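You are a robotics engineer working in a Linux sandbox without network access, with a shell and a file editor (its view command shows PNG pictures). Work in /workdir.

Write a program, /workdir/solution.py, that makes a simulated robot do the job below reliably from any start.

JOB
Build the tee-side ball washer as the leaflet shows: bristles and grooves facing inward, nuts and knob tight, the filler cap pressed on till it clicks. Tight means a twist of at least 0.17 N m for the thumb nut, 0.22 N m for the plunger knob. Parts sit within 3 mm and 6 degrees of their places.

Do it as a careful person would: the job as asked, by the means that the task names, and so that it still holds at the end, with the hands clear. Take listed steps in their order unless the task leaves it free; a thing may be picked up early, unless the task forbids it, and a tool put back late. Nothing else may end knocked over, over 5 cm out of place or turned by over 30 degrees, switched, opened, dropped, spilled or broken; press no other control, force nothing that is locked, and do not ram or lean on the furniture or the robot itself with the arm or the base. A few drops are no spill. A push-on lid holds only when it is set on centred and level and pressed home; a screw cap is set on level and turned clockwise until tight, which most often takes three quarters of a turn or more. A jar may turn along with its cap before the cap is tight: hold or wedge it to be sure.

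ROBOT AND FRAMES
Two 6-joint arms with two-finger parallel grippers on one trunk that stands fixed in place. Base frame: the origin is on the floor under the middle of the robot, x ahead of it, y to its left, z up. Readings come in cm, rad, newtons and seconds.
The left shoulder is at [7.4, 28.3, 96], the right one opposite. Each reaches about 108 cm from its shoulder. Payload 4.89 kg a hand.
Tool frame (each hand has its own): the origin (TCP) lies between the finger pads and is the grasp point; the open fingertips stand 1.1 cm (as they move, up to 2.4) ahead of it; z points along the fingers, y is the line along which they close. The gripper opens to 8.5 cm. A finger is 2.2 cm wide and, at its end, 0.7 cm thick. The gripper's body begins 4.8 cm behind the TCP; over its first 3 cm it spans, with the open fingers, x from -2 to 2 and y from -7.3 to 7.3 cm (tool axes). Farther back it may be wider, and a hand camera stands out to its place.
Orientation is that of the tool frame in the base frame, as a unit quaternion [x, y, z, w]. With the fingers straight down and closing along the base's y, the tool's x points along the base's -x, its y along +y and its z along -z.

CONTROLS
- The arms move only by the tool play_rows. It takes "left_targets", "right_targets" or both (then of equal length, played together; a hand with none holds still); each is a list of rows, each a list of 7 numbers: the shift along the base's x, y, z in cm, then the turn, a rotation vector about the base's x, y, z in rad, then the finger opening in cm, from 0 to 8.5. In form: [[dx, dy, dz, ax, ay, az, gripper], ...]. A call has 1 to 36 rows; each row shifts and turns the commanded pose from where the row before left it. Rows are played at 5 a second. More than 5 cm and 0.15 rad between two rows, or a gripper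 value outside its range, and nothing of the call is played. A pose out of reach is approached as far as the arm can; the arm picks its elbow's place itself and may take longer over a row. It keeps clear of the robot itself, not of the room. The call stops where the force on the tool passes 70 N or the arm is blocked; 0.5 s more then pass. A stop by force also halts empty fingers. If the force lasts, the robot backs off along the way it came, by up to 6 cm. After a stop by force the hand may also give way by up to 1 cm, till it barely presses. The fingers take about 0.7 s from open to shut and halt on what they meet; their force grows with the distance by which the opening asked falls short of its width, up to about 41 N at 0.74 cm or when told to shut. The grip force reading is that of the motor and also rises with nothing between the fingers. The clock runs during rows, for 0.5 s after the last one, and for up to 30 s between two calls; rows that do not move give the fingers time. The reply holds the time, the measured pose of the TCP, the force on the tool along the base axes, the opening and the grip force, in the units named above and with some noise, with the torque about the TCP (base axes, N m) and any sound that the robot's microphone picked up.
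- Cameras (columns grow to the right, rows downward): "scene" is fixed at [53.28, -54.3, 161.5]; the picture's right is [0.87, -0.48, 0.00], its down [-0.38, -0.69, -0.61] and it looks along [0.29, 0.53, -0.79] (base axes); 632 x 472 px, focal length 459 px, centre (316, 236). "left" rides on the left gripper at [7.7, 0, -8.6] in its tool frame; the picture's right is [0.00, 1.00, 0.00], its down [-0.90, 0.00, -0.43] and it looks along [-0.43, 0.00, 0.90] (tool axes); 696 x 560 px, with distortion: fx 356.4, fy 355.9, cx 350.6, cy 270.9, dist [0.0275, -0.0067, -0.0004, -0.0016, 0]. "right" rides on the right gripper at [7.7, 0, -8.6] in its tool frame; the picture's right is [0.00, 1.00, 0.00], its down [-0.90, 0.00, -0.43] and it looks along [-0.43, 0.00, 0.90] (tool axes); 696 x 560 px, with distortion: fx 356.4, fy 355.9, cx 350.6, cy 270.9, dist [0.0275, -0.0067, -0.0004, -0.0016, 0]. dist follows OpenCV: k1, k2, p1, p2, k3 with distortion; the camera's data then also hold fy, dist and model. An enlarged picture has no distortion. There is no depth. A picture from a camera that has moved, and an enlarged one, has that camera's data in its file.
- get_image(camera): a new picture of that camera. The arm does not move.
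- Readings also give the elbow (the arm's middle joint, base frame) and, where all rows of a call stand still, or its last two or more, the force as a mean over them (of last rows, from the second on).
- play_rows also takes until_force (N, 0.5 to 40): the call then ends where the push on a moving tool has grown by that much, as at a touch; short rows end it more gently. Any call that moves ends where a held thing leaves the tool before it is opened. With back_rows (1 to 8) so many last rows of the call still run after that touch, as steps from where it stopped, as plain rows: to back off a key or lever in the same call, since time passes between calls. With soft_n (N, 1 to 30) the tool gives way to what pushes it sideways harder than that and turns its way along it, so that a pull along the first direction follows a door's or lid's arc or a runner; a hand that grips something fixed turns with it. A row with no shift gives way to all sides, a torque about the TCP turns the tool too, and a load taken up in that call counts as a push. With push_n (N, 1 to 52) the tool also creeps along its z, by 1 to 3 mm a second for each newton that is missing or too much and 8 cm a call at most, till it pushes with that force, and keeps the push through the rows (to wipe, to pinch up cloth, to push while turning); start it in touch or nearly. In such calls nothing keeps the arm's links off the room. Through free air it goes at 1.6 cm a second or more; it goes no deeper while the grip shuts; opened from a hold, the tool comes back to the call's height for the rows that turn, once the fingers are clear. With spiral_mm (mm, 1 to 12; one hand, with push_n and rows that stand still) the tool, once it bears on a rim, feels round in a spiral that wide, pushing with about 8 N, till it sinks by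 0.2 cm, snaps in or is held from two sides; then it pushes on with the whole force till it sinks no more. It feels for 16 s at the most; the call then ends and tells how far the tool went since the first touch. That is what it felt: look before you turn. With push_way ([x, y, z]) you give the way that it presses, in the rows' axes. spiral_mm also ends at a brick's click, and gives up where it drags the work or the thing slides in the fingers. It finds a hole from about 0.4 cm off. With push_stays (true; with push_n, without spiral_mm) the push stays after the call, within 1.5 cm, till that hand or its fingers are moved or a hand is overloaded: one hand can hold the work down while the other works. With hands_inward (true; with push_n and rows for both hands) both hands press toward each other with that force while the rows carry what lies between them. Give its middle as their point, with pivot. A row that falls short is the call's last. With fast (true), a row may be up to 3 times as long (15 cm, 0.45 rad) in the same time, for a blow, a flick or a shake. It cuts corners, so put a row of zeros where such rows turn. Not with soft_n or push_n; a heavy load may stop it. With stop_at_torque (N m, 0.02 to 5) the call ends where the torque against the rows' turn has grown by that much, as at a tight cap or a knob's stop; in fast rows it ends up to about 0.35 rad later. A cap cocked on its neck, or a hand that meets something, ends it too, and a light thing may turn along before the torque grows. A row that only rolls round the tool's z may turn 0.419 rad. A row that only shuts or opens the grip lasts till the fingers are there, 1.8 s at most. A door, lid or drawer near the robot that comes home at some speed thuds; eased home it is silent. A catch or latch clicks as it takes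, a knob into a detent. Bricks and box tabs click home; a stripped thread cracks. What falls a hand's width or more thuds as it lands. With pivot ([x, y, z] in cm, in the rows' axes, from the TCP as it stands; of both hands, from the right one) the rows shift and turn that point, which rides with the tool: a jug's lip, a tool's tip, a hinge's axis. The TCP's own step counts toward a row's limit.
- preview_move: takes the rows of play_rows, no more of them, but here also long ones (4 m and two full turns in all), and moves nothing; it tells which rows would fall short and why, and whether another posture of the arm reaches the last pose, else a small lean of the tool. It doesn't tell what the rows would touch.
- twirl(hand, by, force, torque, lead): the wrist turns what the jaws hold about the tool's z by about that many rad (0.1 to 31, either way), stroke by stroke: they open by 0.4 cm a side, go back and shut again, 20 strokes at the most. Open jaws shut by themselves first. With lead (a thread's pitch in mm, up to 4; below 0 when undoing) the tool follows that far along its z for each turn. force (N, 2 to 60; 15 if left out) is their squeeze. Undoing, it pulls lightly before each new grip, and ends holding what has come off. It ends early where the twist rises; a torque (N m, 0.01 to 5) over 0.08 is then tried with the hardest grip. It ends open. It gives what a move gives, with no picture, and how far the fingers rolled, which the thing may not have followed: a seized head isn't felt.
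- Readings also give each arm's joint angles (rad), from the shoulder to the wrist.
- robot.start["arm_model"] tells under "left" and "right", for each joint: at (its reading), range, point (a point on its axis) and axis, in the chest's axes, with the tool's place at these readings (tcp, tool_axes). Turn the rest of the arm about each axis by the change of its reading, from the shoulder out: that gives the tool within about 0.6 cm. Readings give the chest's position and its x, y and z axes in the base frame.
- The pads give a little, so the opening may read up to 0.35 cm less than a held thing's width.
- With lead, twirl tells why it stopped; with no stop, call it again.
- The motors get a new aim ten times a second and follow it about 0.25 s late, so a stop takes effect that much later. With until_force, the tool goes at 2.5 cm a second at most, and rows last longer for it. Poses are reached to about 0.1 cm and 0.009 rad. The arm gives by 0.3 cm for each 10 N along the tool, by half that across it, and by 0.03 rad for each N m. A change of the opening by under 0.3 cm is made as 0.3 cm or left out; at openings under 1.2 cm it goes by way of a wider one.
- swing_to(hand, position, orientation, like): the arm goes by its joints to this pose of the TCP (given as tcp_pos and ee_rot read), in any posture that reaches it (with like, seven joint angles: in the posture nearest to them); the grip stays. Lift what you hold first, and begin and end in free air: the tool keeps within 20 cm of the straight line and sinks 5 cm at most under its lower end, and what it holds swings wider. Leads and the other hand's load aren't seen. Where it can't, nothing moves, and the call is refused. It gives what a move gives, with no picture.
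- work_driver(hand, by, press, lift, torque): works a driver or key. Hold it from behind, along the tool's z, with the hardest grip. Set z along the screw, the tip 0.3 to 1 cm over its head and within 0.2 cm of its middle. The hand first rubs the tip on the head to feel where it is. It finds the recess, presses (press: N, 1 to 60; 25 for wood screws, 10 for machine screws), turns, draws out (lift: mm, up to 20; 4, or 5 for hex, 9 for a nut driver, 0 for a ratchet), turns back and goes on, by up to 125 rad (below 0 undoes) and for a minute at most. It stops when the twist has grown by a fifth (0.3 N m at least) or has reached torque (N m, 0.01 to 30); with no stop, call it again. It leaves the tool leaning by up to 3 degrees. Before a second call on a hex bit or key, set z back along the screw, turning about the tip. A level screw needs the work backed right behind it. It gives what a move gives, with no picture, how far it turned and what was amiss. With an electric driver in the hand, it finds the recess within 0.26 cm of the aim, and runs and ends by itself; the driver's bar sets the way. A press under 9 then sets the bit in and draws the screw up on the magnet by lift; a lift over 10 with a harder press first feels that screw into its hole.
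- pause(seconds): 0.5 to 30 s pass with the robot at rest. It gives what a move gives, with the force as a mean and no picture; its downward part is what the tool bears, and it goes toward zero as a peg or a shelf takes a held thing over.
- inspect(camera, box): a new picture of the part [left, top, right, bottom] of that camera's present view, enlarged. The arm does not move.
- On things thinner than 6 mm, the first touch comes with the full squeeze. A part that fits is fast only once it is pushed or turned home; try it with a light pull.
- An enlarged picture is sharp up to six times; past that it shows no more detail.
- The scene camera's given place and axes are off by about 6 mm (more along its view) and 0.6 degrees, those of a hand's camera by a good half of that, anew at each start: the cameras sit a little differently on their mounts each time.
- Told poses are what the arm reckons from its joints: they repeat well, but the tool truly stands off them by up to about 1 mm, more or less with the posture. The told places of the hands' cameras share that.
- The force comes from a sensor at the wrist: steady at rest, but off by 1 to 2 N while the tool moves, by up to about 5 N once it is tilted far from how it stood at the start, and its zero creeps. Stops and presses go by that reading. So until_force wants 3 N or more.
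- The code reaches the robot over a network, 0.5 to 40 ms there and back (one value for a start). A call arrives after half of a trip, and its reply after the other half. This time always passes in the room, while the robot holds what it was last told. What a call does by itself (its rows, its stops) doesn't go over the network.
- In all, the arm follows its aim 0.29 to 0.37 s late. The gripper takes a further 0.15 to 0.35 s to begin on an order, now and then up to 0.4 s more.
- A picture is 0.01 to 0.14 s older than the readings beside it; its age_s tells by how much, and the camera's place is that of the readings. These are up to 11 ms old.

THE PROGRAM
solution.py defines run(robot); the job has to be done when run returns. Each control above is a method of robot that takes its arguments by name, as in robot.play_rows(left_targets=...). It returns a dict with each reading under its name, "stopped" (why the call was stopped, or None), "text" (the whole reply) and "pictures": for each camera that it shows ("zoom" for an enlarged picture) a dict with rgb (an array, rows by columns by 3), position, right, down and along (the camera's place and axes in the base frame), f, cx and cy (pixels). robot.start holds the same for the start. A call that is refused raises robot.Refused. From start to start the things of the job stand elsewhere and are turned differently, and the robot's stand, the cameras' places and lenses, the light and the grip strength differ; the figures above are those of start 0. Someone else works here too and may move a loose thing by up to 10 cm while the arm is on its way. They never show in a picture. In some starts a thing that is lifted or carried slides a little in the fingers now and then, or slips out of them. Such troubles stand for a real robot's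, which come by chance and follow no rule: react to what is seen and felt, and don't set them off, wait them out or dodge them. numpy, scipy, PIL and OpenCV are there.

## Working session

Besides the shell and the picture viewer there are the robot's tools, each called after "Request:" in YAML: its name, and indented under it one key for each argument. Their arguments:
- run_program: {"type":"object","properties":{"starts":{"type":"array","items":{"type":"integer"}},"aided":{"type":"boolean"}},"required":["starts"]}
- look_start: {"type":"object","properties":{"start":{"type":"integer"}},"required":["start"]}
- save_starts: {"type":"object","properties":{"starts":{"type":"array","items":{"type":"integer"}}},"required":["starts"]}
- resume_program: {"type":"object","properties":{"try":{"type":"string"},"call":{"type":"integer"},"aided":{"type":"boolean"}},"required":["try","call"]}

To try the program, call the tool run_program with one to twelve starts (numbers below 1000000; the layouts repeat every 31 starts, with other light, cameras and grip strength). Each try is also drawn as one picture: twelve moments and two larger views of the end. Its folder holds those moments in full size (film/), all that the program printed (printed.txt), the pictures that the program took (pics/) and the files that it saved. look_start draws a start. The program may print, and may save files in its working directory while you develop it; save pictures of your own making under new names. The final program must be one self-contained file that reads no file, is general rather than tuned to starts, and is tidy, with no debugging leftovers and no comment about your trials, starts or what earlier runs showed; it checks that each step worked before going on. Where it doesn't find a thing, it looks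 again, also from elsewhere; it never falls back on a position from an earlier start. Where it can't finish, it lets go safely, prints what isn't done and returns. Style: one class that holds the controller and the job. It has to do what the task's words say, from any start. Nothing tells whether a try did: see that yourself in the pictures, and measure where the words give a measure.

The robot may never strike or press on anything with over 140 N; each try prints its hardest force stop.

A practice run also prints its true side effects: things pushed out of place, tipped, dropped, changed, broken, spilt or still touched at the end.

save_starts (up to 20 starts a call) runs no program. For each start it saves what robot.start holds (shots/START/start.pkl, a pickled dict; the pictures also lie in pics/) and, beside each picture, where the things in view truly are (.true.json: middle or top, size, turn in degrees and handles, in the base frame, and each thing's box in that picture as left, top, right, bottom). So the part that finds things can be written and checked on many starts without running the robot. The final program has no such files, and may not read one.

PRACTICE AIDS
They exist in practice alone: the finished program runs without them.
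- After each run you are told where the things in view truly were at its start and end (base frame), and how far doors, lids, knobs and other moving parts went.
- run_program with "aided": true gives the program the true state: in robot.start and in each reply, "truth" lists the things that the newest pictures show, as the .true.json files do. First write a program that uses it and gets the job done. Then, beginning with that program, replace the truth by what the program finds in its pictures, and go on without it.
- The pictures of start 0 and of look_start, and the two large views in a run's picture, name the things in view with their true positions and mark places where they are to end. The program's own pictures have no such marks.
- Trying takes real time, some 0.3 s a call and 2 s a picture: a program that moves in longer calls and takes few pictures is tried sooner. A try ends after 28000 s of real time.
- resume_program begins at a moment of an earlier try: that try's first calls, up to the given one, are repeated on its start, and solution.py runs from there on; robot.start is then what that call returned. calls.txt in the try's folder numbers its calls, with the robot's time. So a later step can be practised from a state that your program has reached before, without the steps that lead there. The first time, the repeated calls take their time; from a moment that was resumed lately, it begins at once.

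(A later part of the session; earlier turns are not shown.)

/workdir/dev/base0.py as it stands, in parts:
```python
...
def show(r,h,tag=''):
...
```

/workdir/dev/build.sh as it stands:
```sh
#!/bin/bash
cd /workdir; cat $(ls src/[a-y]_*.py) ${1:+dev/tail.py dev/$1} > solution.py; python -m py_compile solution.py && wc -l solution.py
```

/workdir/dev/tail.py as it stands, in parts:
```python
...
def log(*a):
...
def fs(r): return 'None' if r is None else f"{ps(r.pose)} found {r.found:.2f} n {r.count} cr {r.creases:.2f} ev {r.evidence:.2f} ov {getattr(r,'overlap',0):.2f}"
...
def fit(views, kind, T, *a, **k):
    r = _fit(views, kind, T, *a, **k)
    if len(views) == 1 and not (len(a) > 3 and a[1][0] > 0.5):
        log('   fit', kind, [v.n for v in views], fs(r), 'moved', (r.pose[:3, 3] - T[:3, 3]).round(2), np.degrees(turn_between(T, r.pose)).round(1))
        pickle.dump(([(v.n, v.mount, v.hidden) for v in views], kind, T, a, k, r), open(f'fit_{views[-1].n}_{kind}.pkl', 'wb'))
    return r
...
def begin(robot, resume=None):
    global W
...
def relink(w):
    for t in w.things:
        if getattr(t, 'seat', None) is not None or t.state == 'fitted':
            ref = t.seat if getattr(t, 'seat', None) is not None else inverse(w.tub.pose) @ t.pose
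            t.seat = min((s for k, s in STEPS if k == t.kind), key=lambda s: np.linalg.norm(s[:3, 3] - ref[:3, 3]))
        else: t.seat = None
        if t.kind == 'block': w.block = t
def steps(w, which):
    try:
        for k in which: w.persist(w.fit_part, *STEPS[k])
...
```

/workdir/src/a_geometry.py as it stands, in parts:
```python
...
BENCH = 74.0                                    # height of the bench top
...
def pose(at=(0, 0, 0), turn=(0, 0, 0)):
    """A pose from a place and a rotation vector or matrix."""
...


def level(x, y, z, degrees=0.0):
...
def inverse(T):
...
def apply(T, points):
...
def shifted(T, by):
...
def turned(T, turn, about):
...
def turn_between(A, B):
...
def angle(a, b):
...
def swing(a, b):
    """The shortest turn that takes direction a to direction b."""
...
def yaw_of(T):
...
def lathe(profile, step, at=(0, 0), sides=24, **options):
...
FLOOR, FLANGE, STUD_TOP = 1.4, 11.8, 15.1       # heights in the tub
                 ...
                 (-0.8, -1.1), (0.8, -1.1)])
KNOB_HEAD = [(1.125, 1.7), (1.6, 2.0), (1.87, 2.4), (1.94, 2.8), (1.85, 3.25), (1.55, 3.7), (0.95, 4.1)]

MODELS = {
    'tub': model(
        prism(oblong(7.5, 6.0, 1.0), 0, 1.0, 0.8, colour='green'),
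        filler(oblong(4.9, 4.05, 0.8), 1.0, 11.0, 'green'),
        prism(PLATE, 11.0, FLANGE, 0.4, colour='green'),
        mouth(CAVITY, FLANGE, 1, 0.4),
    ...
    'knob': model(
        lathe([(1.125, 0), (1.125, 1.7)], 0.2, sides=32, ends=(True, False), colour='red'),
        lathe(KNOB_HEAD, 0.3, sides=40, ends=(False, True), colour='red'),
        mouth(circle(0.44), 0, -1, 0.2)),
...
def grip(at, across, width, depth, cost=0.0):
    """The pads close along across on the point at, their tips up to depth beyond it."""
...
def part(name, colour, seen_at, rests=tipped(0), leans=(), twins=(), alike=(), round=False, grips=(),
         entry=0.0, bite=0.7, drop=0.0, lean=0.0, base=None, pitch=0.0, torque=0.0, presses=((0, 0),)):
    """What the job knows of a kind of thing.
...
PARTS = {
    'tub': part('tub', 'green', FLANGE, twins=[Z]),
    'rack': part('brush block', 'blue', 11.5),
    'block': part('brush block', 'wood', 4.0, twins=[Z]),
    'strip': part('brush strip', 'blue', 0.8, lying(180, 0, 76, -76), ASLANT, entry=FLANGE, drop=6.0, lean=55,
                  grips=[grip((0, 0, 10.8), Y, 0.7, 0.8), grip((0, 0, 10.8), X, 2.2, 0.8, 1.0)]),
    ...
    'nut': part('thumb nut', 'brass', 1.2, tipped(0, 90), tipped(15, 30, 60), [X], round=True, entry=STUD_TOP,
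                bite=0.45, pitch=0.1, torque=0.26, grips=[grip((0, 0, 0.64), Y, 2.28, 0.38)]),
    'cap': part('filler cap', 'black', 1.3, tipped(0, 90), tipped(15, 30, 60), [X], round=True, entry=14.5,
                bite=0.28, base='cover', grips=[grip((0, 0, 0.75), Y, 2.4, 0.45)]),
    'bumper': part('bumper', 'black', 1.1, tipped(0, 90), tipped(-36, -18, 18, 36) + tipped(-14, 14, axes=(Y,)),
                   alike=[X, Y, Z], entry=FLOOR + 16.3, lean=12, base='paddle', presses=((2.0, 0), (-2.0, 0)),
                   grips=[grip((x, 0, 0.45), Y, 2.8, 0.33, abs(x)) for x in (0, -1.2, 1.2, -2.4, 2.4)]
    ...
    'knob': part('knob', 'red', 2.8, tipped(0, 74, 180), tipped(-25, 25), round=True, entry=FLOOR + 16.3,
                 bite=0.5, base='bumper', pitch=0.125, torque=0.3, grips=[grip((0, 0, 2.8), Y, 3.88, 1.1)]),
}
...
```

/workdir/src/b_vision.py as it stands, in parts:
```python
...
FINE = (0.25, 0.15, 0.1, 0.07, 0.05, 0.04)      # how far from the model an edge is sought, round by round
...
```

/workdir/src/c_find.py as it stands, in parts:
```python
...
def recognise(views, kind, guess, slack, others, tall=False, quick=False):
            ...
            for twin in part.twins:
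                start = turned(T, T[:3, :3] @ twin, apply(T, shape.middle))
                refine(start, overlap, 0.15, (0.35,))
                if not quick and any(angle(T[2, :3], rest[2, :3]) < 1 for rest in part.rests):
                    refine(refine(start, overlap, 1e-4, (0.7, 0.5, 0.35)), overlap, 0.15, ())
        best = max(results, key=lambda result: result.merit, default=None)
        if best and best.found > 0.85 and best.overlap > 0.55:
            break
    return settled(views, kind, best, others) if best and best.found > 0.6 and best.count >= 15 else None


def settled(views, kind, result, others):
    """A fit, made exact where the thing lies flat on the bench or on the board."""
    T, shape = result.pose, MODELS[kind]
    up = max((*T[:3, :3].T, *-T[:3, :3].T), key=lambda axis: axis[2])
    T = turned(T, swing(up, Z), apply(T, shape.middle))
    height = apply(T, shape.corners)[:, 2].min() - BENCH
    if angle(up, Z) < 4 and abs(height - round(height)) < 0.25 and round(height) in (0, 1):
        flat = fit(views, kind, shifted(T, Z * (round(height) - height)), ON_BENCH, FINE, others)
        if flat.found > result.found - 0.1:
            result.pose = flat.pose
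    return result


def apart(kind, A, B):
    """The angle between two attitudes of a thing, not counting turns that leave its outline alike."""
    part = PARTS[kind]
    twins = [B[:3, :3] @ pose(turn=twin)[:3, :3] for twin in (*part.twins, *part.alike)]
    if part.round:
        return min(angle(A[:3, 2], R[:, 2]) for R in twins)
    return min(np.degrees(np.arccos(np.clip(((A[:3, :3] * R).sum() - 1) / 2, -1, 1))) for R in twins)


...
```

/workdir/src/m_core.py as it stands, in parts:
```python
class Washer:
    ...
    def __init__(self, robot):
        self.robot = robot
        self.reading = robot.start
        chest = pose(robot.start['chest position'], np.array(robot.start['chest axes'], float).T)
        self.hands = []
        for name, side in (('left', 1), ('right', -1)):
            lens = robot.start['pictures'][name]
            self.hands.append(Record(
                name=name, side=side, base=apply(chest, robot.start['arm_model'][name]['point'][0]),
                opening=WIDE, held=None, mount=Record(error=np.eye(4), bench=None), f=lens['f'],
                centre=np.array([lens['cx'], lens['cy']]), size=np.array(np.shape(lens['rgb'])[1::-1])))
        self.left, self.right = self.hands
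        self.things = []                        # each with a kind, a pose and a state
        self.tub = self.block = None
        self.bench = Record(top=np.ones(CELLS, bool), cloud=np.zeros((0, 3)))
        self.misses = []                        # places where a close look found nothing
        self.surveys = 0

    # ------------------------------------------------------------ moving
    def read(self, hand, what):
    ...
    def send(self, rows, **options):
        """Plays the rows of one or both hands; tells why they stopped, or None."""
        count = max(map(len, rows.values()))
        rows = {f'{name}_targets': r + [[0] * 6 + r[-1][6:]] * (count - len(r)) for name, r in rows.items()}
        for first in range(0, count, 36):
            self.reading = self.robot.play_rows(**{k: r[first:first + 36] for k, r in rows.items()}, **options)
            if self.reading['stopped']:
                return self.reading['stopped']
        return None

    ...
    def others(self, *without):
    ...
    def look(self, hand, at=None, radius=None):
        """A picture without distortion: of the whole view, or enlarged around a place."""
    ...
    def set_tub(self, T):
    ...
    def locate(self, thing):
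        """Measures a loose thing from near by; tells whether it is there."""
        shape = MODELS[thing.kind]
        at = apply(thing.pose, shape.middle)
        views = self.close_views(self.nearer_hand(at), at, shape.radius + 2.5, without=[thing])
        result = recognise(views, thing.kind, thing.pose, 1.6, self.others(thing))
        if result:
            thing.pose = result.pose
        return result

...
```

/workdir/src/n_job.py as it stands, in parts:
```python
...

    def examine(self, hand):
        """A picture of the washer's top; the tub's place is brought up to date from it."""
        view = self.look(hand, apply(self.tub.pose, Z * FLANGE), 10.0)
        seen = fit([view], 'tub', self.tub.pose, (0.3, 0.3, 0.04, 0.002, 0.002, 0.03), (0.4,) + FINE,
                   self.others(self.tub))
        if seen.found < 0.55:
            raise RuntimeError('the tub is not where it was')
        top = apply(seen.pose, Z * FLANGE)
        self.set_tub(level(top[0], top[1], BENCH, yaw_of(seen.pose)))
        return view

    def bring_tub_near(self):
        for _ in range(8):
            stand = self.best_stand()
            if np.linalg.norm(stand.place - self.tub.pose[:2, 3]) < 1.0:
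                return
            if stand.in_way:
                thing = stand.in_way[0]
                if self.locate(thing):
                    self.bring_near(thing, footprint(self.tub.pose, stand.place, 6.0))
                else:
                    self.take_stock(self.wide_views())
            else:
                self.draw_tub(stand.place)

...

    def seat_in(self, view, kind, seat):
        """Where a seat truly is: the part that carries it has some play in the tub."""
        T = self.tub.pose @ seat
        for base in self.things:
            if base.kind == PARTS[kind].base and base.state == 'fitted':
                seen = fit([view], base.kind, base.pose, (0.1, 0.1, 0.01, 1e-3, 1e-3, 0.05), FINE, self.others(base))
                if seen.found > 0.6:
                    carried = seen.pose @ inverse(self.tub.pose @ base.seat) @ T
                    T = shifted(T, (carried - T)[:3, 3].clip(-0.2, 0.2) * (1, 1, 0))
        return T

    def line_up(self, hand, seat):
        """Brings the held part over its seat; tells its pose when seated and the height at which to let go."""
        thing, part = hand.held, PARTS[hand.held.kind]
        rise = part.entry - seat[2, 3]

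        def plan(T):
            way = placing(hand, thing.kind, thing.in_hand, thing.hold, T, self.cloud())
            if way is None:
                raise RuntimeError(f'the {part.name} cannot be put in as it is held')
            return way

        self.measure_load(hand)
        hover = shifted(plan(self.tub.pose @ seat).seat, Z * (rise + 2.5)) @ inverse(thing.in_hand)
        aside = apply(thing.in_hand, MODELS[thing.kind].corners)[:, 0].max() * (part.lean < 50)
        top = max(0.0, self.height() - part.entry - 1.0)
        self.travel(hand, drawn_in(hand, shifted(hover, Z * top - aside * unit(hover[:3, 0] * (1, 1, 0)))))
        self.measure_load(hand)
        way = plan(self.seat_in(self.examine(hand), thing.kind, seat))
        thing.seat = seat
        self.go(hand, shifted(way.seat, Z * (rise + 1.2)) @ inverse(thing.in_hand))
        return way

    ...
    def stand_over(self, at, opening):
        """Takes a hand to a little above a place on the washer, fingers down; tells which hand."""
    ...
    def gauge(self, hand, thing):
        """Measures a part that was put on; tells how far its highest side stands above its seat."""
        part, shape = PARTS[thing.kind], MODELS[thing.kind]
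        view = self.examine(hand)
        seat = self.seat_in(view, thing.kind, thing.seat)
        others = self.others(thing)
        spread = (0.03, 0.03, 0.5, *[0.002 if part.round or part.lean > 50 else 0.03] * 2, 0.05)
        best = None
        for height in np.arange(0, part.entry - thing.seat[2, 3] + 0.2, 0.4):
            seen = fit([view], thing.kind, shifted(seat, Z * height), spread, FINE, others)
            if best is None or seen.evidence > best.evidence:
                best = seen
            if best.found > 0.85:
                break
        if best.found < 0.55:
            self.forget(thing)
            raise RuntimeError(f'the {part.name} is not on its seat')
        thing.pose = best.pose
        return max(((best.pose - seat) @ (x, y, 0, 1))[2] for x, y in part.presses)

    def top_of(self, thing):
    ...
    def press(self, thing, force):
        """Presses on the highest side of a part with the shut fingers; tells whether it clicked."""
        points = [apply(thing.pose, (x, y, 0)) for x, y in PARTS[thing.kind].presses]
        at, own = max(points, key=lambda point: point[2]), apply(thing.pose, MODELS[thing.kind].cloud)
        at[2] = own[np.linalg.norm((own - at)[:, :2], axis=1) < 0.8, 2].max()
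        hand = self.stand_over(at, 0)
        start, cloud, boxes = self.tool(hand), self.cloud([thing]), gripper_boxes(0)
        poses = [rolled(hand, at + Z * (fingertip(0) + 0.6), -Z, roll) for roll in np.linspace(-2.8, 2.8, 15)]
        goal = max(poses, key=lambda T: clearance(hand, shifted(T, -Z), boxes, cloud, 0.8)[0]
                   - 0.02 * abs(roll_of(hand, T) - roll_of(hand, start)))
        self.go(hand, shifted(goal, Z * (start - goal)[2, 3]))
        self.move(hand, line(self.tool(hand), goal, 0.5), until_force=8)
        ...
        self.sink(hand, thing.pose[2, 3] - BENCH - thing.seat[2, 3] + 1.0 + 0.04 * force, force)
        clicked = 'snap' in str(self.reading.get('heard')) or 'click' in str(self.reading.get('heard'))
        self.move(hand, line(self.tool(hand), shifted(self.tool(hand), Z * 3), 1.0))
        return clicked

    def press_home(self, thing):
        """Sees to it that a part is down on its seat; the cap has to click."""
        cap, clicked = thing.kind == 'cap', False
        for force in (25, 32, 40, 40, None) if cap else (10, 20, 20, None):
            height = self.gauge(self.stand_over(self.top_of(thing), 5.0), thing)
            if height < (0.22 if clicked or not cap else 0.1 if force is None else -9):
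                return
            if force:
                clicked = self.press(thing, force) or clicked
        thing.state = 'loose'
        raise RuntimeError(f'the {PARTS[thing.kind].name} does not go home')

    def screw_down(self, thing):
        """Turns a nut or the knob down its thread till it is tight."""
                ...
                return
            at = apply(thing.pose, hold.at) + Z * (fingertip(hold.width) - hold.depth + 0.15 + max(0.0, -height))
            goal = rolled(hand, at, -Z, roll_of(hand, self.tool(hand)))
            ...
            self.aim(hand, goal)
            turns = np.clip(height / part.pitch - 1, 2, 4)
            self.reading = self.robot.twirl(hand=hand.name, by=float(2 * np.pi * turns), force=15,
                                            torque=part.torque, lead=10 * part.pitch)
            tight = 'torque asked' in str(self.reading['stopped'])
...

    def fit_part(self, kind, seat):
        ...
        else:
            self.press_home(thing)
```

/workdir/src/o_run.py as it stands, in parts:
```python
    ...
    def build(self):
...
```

View /workdir/pics/m.png

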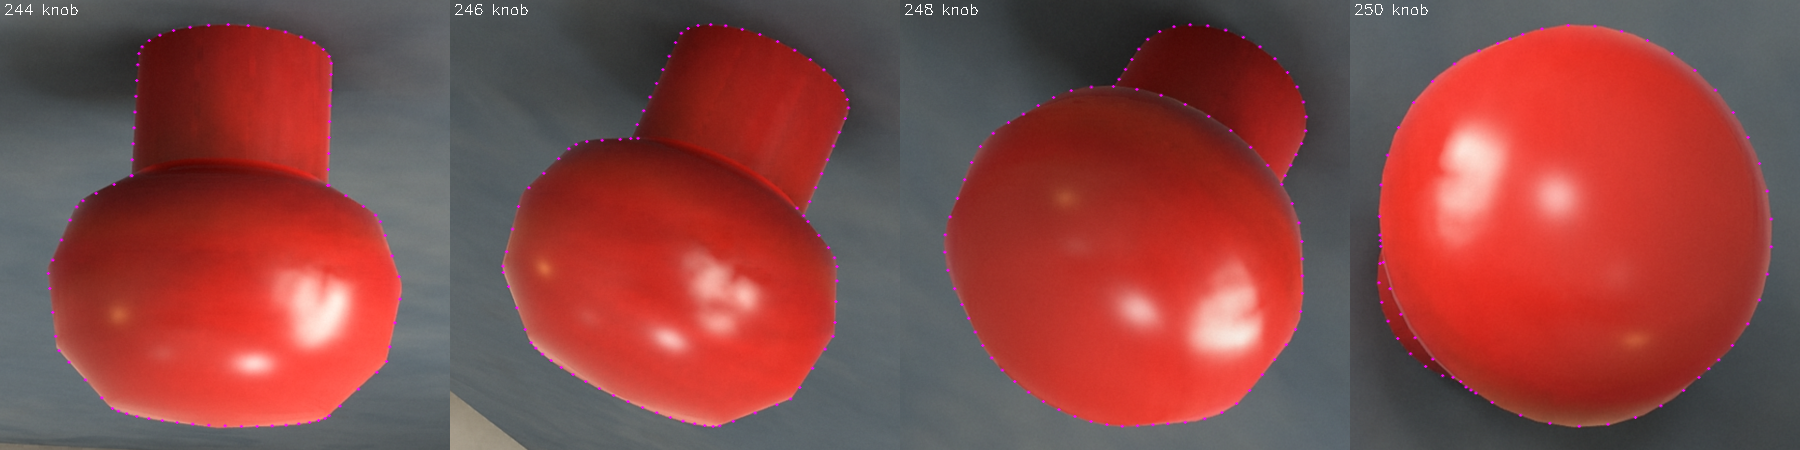

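```bash
cd /workdir; cat > dev/sub.py <<'E'
def sub(f,a,b):
    f='/workdir/'+f; s=open(f).read(); assert s.count(a)==1,(f,s.count(a),a); open(f,'w').write(s.replace(a,b))
def swap(f,a,b,new):
    f='/workdir/'+f; s=open(f).read(); i=s.index(a); j=s.index(b,i+1) if b else len(s); open(f,'w').write(s[:i]+new+s[j:])
A,B,C,D,P,M,N,O='src/a_geometry.py src/b_vision.py src/c_find.py src/d_arm.py src/e_plan.py src/m_core.py src/n_job.py src/o_run.py'.split()
E
python - <<'E'
exec(open('/workdir/dev/sub.py').read())
sub(A,"KNOB_HEAD = [(1.125, 1.7), (1.6, 2.0), (1.87, 2.4), (1.94, 2.8), (1.85, 3.25), (1.55, 3.7), (0.95, 4.1)]","KNOB_HEAD = [(1.1, 1.5), (1.7, 1.9), (1.95, 2.6), (1.8, 3.4), (1.2, 4.0), (0.1, 4.1)]")
sub(A,"lathe([(1.125, 0), (1.125, 1.7)], 0.2","lathe([(1.1, 0), (1.1, 1.5)], 0.2")
sub(A,"lathe(KNOB_HEAD, 0.3, sides=40, ends=(False, True), colour='red')","lathe(KNOB_HEAD, 0.25, sides=40, ends=(False, False), colour='red')")
sub(A,"bite=0.5, base='bumper', pitch=0.125, torque=0.3, grips=[grip((0, 0, 2.8), Y, 3.88, 1.1)]","bite=0.5, lean=8, base='bumper', pitch=0.125, torque=0.3, grips=[grip((0, 0, 2.7), Y, 3.88, 1.1)]")
sub(A,"bite=0.45, pitch","bite=0.45, lean=8, pitch")
sub(A,"bite=0.28, base","bite=0.28, lean=8, base")
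swap(N,'    def examine(','    def bring_tub_near(','''    def fitted(self, kind):
        return next((thing for thing in self.things if thing.kind == kind and thing.state == 'fitted'), None)

    def examine(self, hand):
        """A picture of the washer's top; its place is brought up to date from the tub or, later, the cover."""
        view = self.look(hand, apply(self.tub.pose, Z * FLANGE), 10.0)
        lead = self.fitted('cover') if self.covered else self.tub
        seen = fit([view], lead.kind, lead.pose, (0.3, 0.3, 0.04, 0.002, 0.002, 0.03), (0.4,) + FINE,
                   self.others(lead))
        if seen.found < 0.55:
            raise RuntimeError('the tub is not where it was')
        T = seen.pose @ inverse(lead.pose) @ self.tub.pose
        top = apply(T, Z * (FLANGE + 2 * self.covered))
        self.set_tub(level(top[0], top[1], BENCH, yaw_of(T)))
        return view

''')
swap(N,'    def seat_in(','    def line_up(','''    def seated(self, view, thing):
        """The pose of a part that is down on its seat, where it has some play; None if it doesn't show."""
        seen = fit([view], thing.kind, self.tub.pose @ thing.seat, (0.1, 0.1, 1e-3, 1e-4, 1e-4, 0.05), FINE,
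                   self.others(thing))
        return seen.pose if seen.found > 0.6 else None

    def seat_in(self, view, kind, seat):
        """Where a seat truly is, given the play of the part that carries it."""
        T, base = self.tub.pose @ seat, self.fitted(PARTS[kind].base)
        seen = None if base is None else self.seated(view, base)
        if seen is not None:
            carried = seen @ inverse(base.seat) @ seat
            T = shifted(T, (carried - T)[:3, 3].clip(-0.2, 0.2) * (1, 1, 0))
        return T

''')
sub(N,"spread = (0.03, 0.03, 0.5,","spread = (0.04, 0.04, 0.5,")
sub(N,"""        thing.pose = best.pose
        return max(((best.pose - seat) @ (x, y, 0, 1))[2] for x, y in part.presses)
""","""        height = max(((best.pose - seat) @ (x, y, 0, 1))[2] for x, y in part.presses)
        down = self.seated(view, thing) if height < 0.25 else None
        thing.pose = best.pose if down is None else down
        return height
""")
swap(N,'    def press_home(','    def screw_down(','''    def press_home(self, thing):
        """Sees to it that a part is down on its seat; the cap has to click."""
        cap, clicks = thing.kind == 'cap', self.clicks
        for tried, force in enumerate((28, 40, 40, None) if cap else (10, 20, 20, None)):
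            height = self.gauge(self.stand_over(self.top_of(thing), 5.0), thing)
            if height < (0.28 if tried else 0.16) and (not cap or self.clicks > clicks or force is None):
                return
            if force:
                self.press(thing, force)
        thing.state = 'loose'
        raise RuntimeError(f'the {PARTS[thing.kind].name} does not go home')

''')
sub(N,"""        clicked = 'snap' in str(self.reading.get('heard')) or 'click' in str(self.reading.get('heard'))
""","")
sub(N,"""Z * 3), 1.0))
        return clicked
""","""Z * 3), 1.0))
""")
sub(N,"with the shut fingers; tells whether it clicked.","with the shut fingers.")
sub(M,"""            if self.reading['stopped']:
                return self.reading['stopped']""","""            self.clicks += any(sound in str(self.reading.get('heard')) for sound in ('snap', 'click'))
            if self.reading['stopped']:
                return self.reading['stopped']""")
sub(M,"        self.surveys = 0\n","        self.surveys = self.clicks = 0\n        self.covered = False\n")
sub(N,"""            self.press_home(thing)
""","""            self.press_home(thing)
        self.covered |= kind == 'cover'
""")
sub(N,"turns = np.clip(height / part.pitch - 1, 2, 4)\n            self.reading = self.robot.twirl(hand=hand.name, by=float(2 * np.pi * turns), force=15,\n                                            torque=part.torque, lead=10 * part.pitch)",
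 "self.reading = self.robot.twirl(hand=hand.name, by=15.0, force=15, torque=part.torque,\n                                            lead=10 * part.pitch)")
sub(N," + 0.15 + max(0.0, -height))"," + 0.15)")
sub('dev/tail.py',"        if t.kind == 'block': w.block = t\n","        if t.kind == 'block': w.block = t\n    w.__dict__.setdefault('clicks', 0); w.__dict__.setdefault('covered', bool(w.fitted('cover')))\n")
sub('dev/tail.py',"log('   fit', kind, [v.n for v in views], fs(r), 'moved', (r.pose[:3, 3] - T[:3, 3]).round(2), np.degrees(turn_between(T, r.pose)).round(1))","log('   fit', kind, views[0].n, f'{r.pose[:3,3].round(2)} y{yaw_of(r.pose):.1f} f{r.found:.2f} n{r.count} d', (r.pose[:3, 3] - T[:3, 3]).round(2), np.degrees(turn_between(T, r.pose)).round(1))")
E
cat > dev/x4.py <<'E'
def run(robot):
    w=begin(robot,'/workdir/runs/018_start12/state_294.pkl')
    for t in w.things:
        if t.state=='fitted': t.pose=w.tub.pose@t.seat
    steps(w,[14,15])
    w.gauge(w.right,w.fitted('bumper'))
E
dev/build.sh x4.py; grep -n "^294\|^ *294" runs/018_start12/calls.txt; head -3 runs/018_start12/calls.txt; tail -2 runs/018_start12/calls.txt
```

```text
1950 solution.py
294:294 660.3 s inspect
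1 2.1 s play_rows
2 2.1 s inspect
3 2.1 s inspect
517 1032.9 s inspect
518 1032.9 s inspect
```

Request:
resume_program:
  try: "018_start12"
  call: 294
  aided: true

```text
start 12: the program ran to its end; ended at 900 s after 51 calls; force stops 0; side effects: none; picture: runs/020_start12/film.png
truly, at the start (base frame, cm): washer tub middle [74.4, 4.7, 81.5], turned -71.0 degrees; brush strip middle [78.1, 41.7, 80.4], turned -91.0 degrees; brush strip middle [78.0, 36.7, 80.4], turned -91.0 degrees; brush strip middle [77.9, 31.7, 80.4], turned -91.0 degrees; brush strip middle [77.8, 26.7, 80.4], turned -91.0 degrees; guide rail middle [70.5, 42.8, 80.4], turned -91.0 degrees; guide rail middle [70.4, 38.3, 80.4], turned -91.0 degrees; ball paddle middle [70.2, 29.3, 82.8], turned -91.0 degrees; lid gasket middle [93.7, -12.8, 75.2], turned -124.0 degrees; washer cover middle [66.6, -13.7, 75.6], turned -86.0 degrees; splash bumper middle [82.4, -44.4, 74.4], turned 14.0 degrees; thumb nut middle [89.3, -29.8, 75.5], turned -123.0 degrees; thumb nut middle [92.7, -24.7, 74.8], turned 129.0 degrees; thumb nut middle [72.4, -37.2, 75.5], turned 175.0 degrees; thumb nut middle [62.4, -30.8, 74.5], turned 110.0 degrees; plunger knob middle [94.2, -42.5, 76.0], turned -31.0 degrees
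truly, at the end (base frame, cm): washer tub middle [69.3, 5.4, 81.5], turned -74.0 degrees; lid gasket middle [69.3, 5.3, 86.0], turned -73.0 degrees; washer cover middle [69.3, 5.5, 87.8], turned -73.0 degrees; splash bumper middle [69.3, 5.5, 89.9], turned 108.0 degrees; thumb nut middle [74.8, 2.4, 88.3], turned -101.0 degrees; thumb nut middle [92.7, -24.7, 74.8], turned 129.0 degrees; thumb nut middle [72.4, -37.2, 75.5], turned 175.0 degrees; thumb nut middle [62.4, -30.8, 74.5], turned 110.0 degrees; plunger knob middle [69.3, 5.5, 92.4], turned -11.0 degrees; filler cap middle [65.9, 4.5, 88.5], turned -20.0 degrees; gasket rest middle [87.5, -14.5, 74.6], turned -90.0 degrees; brush block middle [74.3, 34.2, 76.0], turned -91.0 degrees; parts board middle [79.3, -31.0, 74.5], turned -91.0 degrees
```

```bash
cd /workdir; cat runs/020_start12/log.txt | cut -c1-220 | head -70
```

```text
[294 660s/79] STEP bumper
[296 662s/80]    fit cover 296 [69.32  5.56 86.24] y-73.6 f0.96 n82 d [ 0.15 -0.03  0.04] [0.  0.  0.2]
[296 662s/80]    fit paddle 296 [69.29  5.62 75.4 ] y-73.6 f1.00 n14 d [-0.03  0.06  0.  ] [-0. -0.  0.]
[296 662s/80]    fit bumper 296 [69.29  5.6  89.39] y-73.6 f1.00 n66 d [-0.01 -0.02 -0.11] [ 0.5 -0.   0.1]
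[296 662s/80]    fit bumper 296 [69.3   5.55 89.5 ] y-73.6 f1.00 n66 d [-0.02 -0.02 -0.  ] [-0. -0.  0.]
[296 662s/80]   gauge bumper -0.09 TRUE-EST [ 0.   -0.05 -0.05] yaw 107.0 tilt 0 (est -73.6 0.0)
[296 662s/80] SAVED done bumper
[296 662s/80] STEP knob
[300 668s/86]    recognise knob [298, 300] [ 94.24 -42.51  73.91] yaw 1.5 tilt 0.0 found 0.99 n 105 cr 0.00 ev 0.43 ov 0.90 0.4s
[300 668s/87]   picks knob right tool [ 94.24 -42.51  77.79] yaw -178.5 tilt 180.0 w 3.88 op 5.88 cost 0.0 then {'seat': '[69.32  5.56 90.4 ] yaw 31.4 tilt 0.0', 'height': 0.0, 'cost': 0.02} 0.1s
[302 674s/90]    fit knob 302 [ 94.3  -42.45  73.92] y1.5 f1.00 n62 d [0.06 0.06 0.01] [-0.   0.1  0. ]
[306 681s/96]   took knob [94.33, -42.45, 80.24] F [-0.1, 0.0, -0.3] T [-0.03, 0.01, 0.01] op 3.89 gf 28.9 
[306 681s/96] SAVED fetched
[307 681s/96]    fit knob 307 [ 94.32 -42.37  76.37] y1.5 f0.94 n67 d [0.02 0.07 0.  ] [-0.1  0.1  0. ]
[307 681s/96]   in_hand [-0.005  0.069  3.873] [ -0.1   0.1 -57.3] op 3.89
[307 681s/96]    load TRUE-EST [-0.03 -0.13  0.08] yaw -31.0 tilt 0 (est 1.5 0.3)
[309 686s/101]    fit knob 309 [71.    6.61 94.28] y31.0 f0.94 n67 d [0.02 0.1  0.  ] [-0.1  0.   0. ]
[309 686s/101]   in_hand [-0.053  0.076  3.872] [ -0.    0.  -57.3] op 3.89
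[309 686s/101]    load TRUE-EST [-0.1  -0.2   0.07] yaw -1.0 tilt 0 (est 31.0 0.2)
[310 686s/102]    fit cover 310 [69.34  5.6  86.21] y-73.6 f0.96 n91 d [0.02 0.04 0.01] [-0.  0.  0.]
[310 686s/102]    fit bumper 310 [69.33  5.57 89.5 ] y-73.5 f0.98 n66 d [-0.01 -0.03 -0.  ] [-0.  -0.   0.1]
[314 692s/109]    > rows r until_force=5 [69.39, 5.49, 95.52] F [-0.1, 0.3, 1.7] T [-0.06, 0.0, 0.02] op 3.89 gf 29.0 stopped in row 10 TOUCH 
[318 697s/116]    > rows r until_force=5 [69.25, 5.43, 95.52] F [0.2, 0.0, 0.8] T [-0.04, 0.04, 0.01] op 3.89 gf 28.9 stopped in row 10 TOUCH 
[321 702s/122]    > rows r until_force=5 [69.38, 5.41, 95.52] F [-0.1, 0.4, 1.8] T [-0.09, 0.01, 0.01] op 3.89 gf 29.1 stopped in row 10 TOUCH 
[325 708s/133]    > rows r until_force=5 [69.29, 5.62, 94.87] F [0.2, 0.1, 1.4] T [-0.02, 0.05, 0.02] op 3.89 gf 28.7 stopped in row 5  TOUCH 
[327 711s/136] SAVED put on
[329 712s/137]    fit cover 329 [69.32  5.56 86.2 ] y-73.6 f0.91 n97 d [-0.02 -0.04  0.  ] [-0.  0.  0.]
[329 712s/137]    fit bumper 329 [69.36  5.59 89.5 ] y-73.5 f0.95 n56 d [ 0.04  0.02 -0.  ] [-0.   0.   0.1]
[329 712s/137]    fit knob 329 [69.31  5.66 91.09] y-73.7 f0.98 n61 d [-0.05  0.08  0.69] [-0.  -0.  -0.1]
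[329 712s/137]   gauge knob 0.69 TRUE-EST [-0.01 -0.06 -0.04] yaw -1.0 tilt 0 (est -73.7 0.0)
[331 773s/240]    > twirl r by=15.0 force=15 torque=0.3 lead=1.25 [69.23, 5.54, 94.89] F [-0.2, 0.0, 0.1] T [-0.02, 0.01, 0.02] op 5.68 gf 0.0 fingers rolled: 14.992 | strokes: 6
[333 774s/242]    fit cover 333 [69.37  5.58 86.21] y-73.6 f0.94 n90 d [0.05 0.02 0.01] [ 0.  0. -0.]
[333 774s/242]    fit bumper 333 [69.39  5.55 89.5 ] y-75.5 f1.00 n47 d [ 0.02 -0.03  0.  ] [-0.  -0.  -1.8]
[333 774s/242]    fit knob 333 [69.34  5.57 90.83] y-73.8 f0.98 n63 d [-0.05  0.02  0.43] [ 0.  -0.  -0.1]
[333 774s/242]   gauge knob 0.43 TRUE-EST [-0.04 -0.07 -0.08] yaw -140.0 tilt 0 (est -73.8 0.0)
[338 845s/359]    > twirl r by=15.0 force=15 torque=0.3 lead=1.25 [69.27, 5.54, 94.85] F [0.1, -0.2, 0.4] T [0.0, 0.04, 0.02] op 5.71 gf 0.0 fingers rolled: 14.992 | strokes: 6
[340 847s/361]    fit cover 340 [69.35  5.57 86.21] y-73.6 f0.95 n78 d [-0.02 -0.01  0.01] [ 0.  -0.   0.1]
[340 847s/361]    fit bumper 340 [69.32  5.56 89.5 ] y-75.2 f1.00 n35 d [-0.02 -0.   -0.  ] [-0.   0.  -1.7]
[340 847s/361]    fit knob 340 [69.32  5.58 90.49] y-73.5 f1.00 n63 d [-0.    0.02  0.09] [0.  0.  0.1]
[340 847s/361]    fit knob 340 [69.35  5.53 90.4 ] y-73.4 f1.00 n52 d [-0.   -0.03  0.  ] [-0.  -0.   0.1]
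[340 847s/361]   gauge knob 0.09 TRUE-EST [-0.05 -0.03  0.05] yaw 82.0 tilt 0 (est -73.4 0.0)
[342 899s/447]    > twirl r by=15.0 force=15 torque=0.3 lead=1.25 [69.34, 5.61, 94.47] F [0.5, 0.2, 0.3] T [-0.05, 0.11, 0.03] op 5.6 gf 0.0 fingers rolled: 7.767 | strokes: 5 | stopped: the twist at the wrist rose to th
[344 900s/448]    fit cover 344 [69.35  5.61 86.22] y-73.5 f0.97 n76 d [0.01 0.04 0.02] [-0.  0.  0.]
[344 900s/448]    fit bumper 344 [69.28  5.61 89.5 ] y-72.5 f0.91 n56 d [-0.07  0.   -0.  ] [-0.  0.  1.]
[344 900s/448]    fit knob 344 [69.27  5.66 90.41] y-73.6 f0.98 n52 d [-0.01  0.04  0.01] [-0.  -0.  -0.1]
[344 900s/448]    fit knob 344 [69.28  5.66 90.4 ] y-73.7 f1.00 n52 d [-0.07  0.05 -0.  ] [-0.  -0.  -0.1]
[344 900s/448]   gauge knob 0.01 TRUE-EST [ 0.02 -0.16 -0.05] yaw -11.0 tilt 0 (est -73.7 0.0)
[344 900s/448] SAVED done knob
[345 900s/449]    fit cover 345 [69.36  5.61 86.22] y-73.5 f0.97 n75 d [ 0.   -0.    0.02] [-0.  0.  0.]
[345 900s/449]    fit paddle 345 [69.36  5.61 75.4 ] y-73.5 f0.00 n0 d [0. 0. 0.] [0. 0. 0.]
[345 900s/449]    fit bumper 345 [69.35  5.59 89.37] y-72.6 f1.00 n54 d [-0.01 -0.02 -0.13] [-0.5  0.1  0.9]
[345 900s/449]    fit bumper 345 [69.28  5.61 89.5 ] y-72.5 f0.91 n55 d [-0.07  0.01 -0.  ] [-0.  0.  1.]
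[345 900s/449]   gauge bumper -0.12 TRUE-EST [ 0.02 -0.11 -0.05] yaw 108.0 tilt 0 (est -72.5 0.0)
```

```bash
cd /workdir; python - <<'E'
exec(open('/workdir/dev/sub.py').read())
sub(A,"base='bumper'","base='paddle'")
swap(C,"def settled(","def apart(",'''def settled(kind, T):
    """A measured pose, made exact where the thing lies flat on the bench or on the board."""
    shape = MODELS[kind]
    up = max((*T[:3, :3].T, *-T[:3, :3].T), key=lambda axis: axis[2])
    flat = turned(T, swing(up, Z), apply(T, shape.middle))
    height = apply(flat, shape.corners)[:, 2].min() - BENCH
    if np.radians(angle(up, Z)) * shape.radius < 0.16 and abs(height - round(height)) < 0.22 and height < 1.5:
        return shifted(flat, Z * (round(height) - height))
    return T


''')
sub(C,"return settled(views, kind, best, others) if best and","return best if best and")
sub(M,"            thing.pose = result.pose\n","            thing.pose = settled(thing.kind, result.pose)\n")
E
cat > dev/full.py <<'E'
def run(robot):
    w=begin(robot)
    try: w.build()
    except Exception: log(traceback.format_exc()); print('CRASH')
E
dev/build.sh full.py
```

```text
1946 solution.py
```

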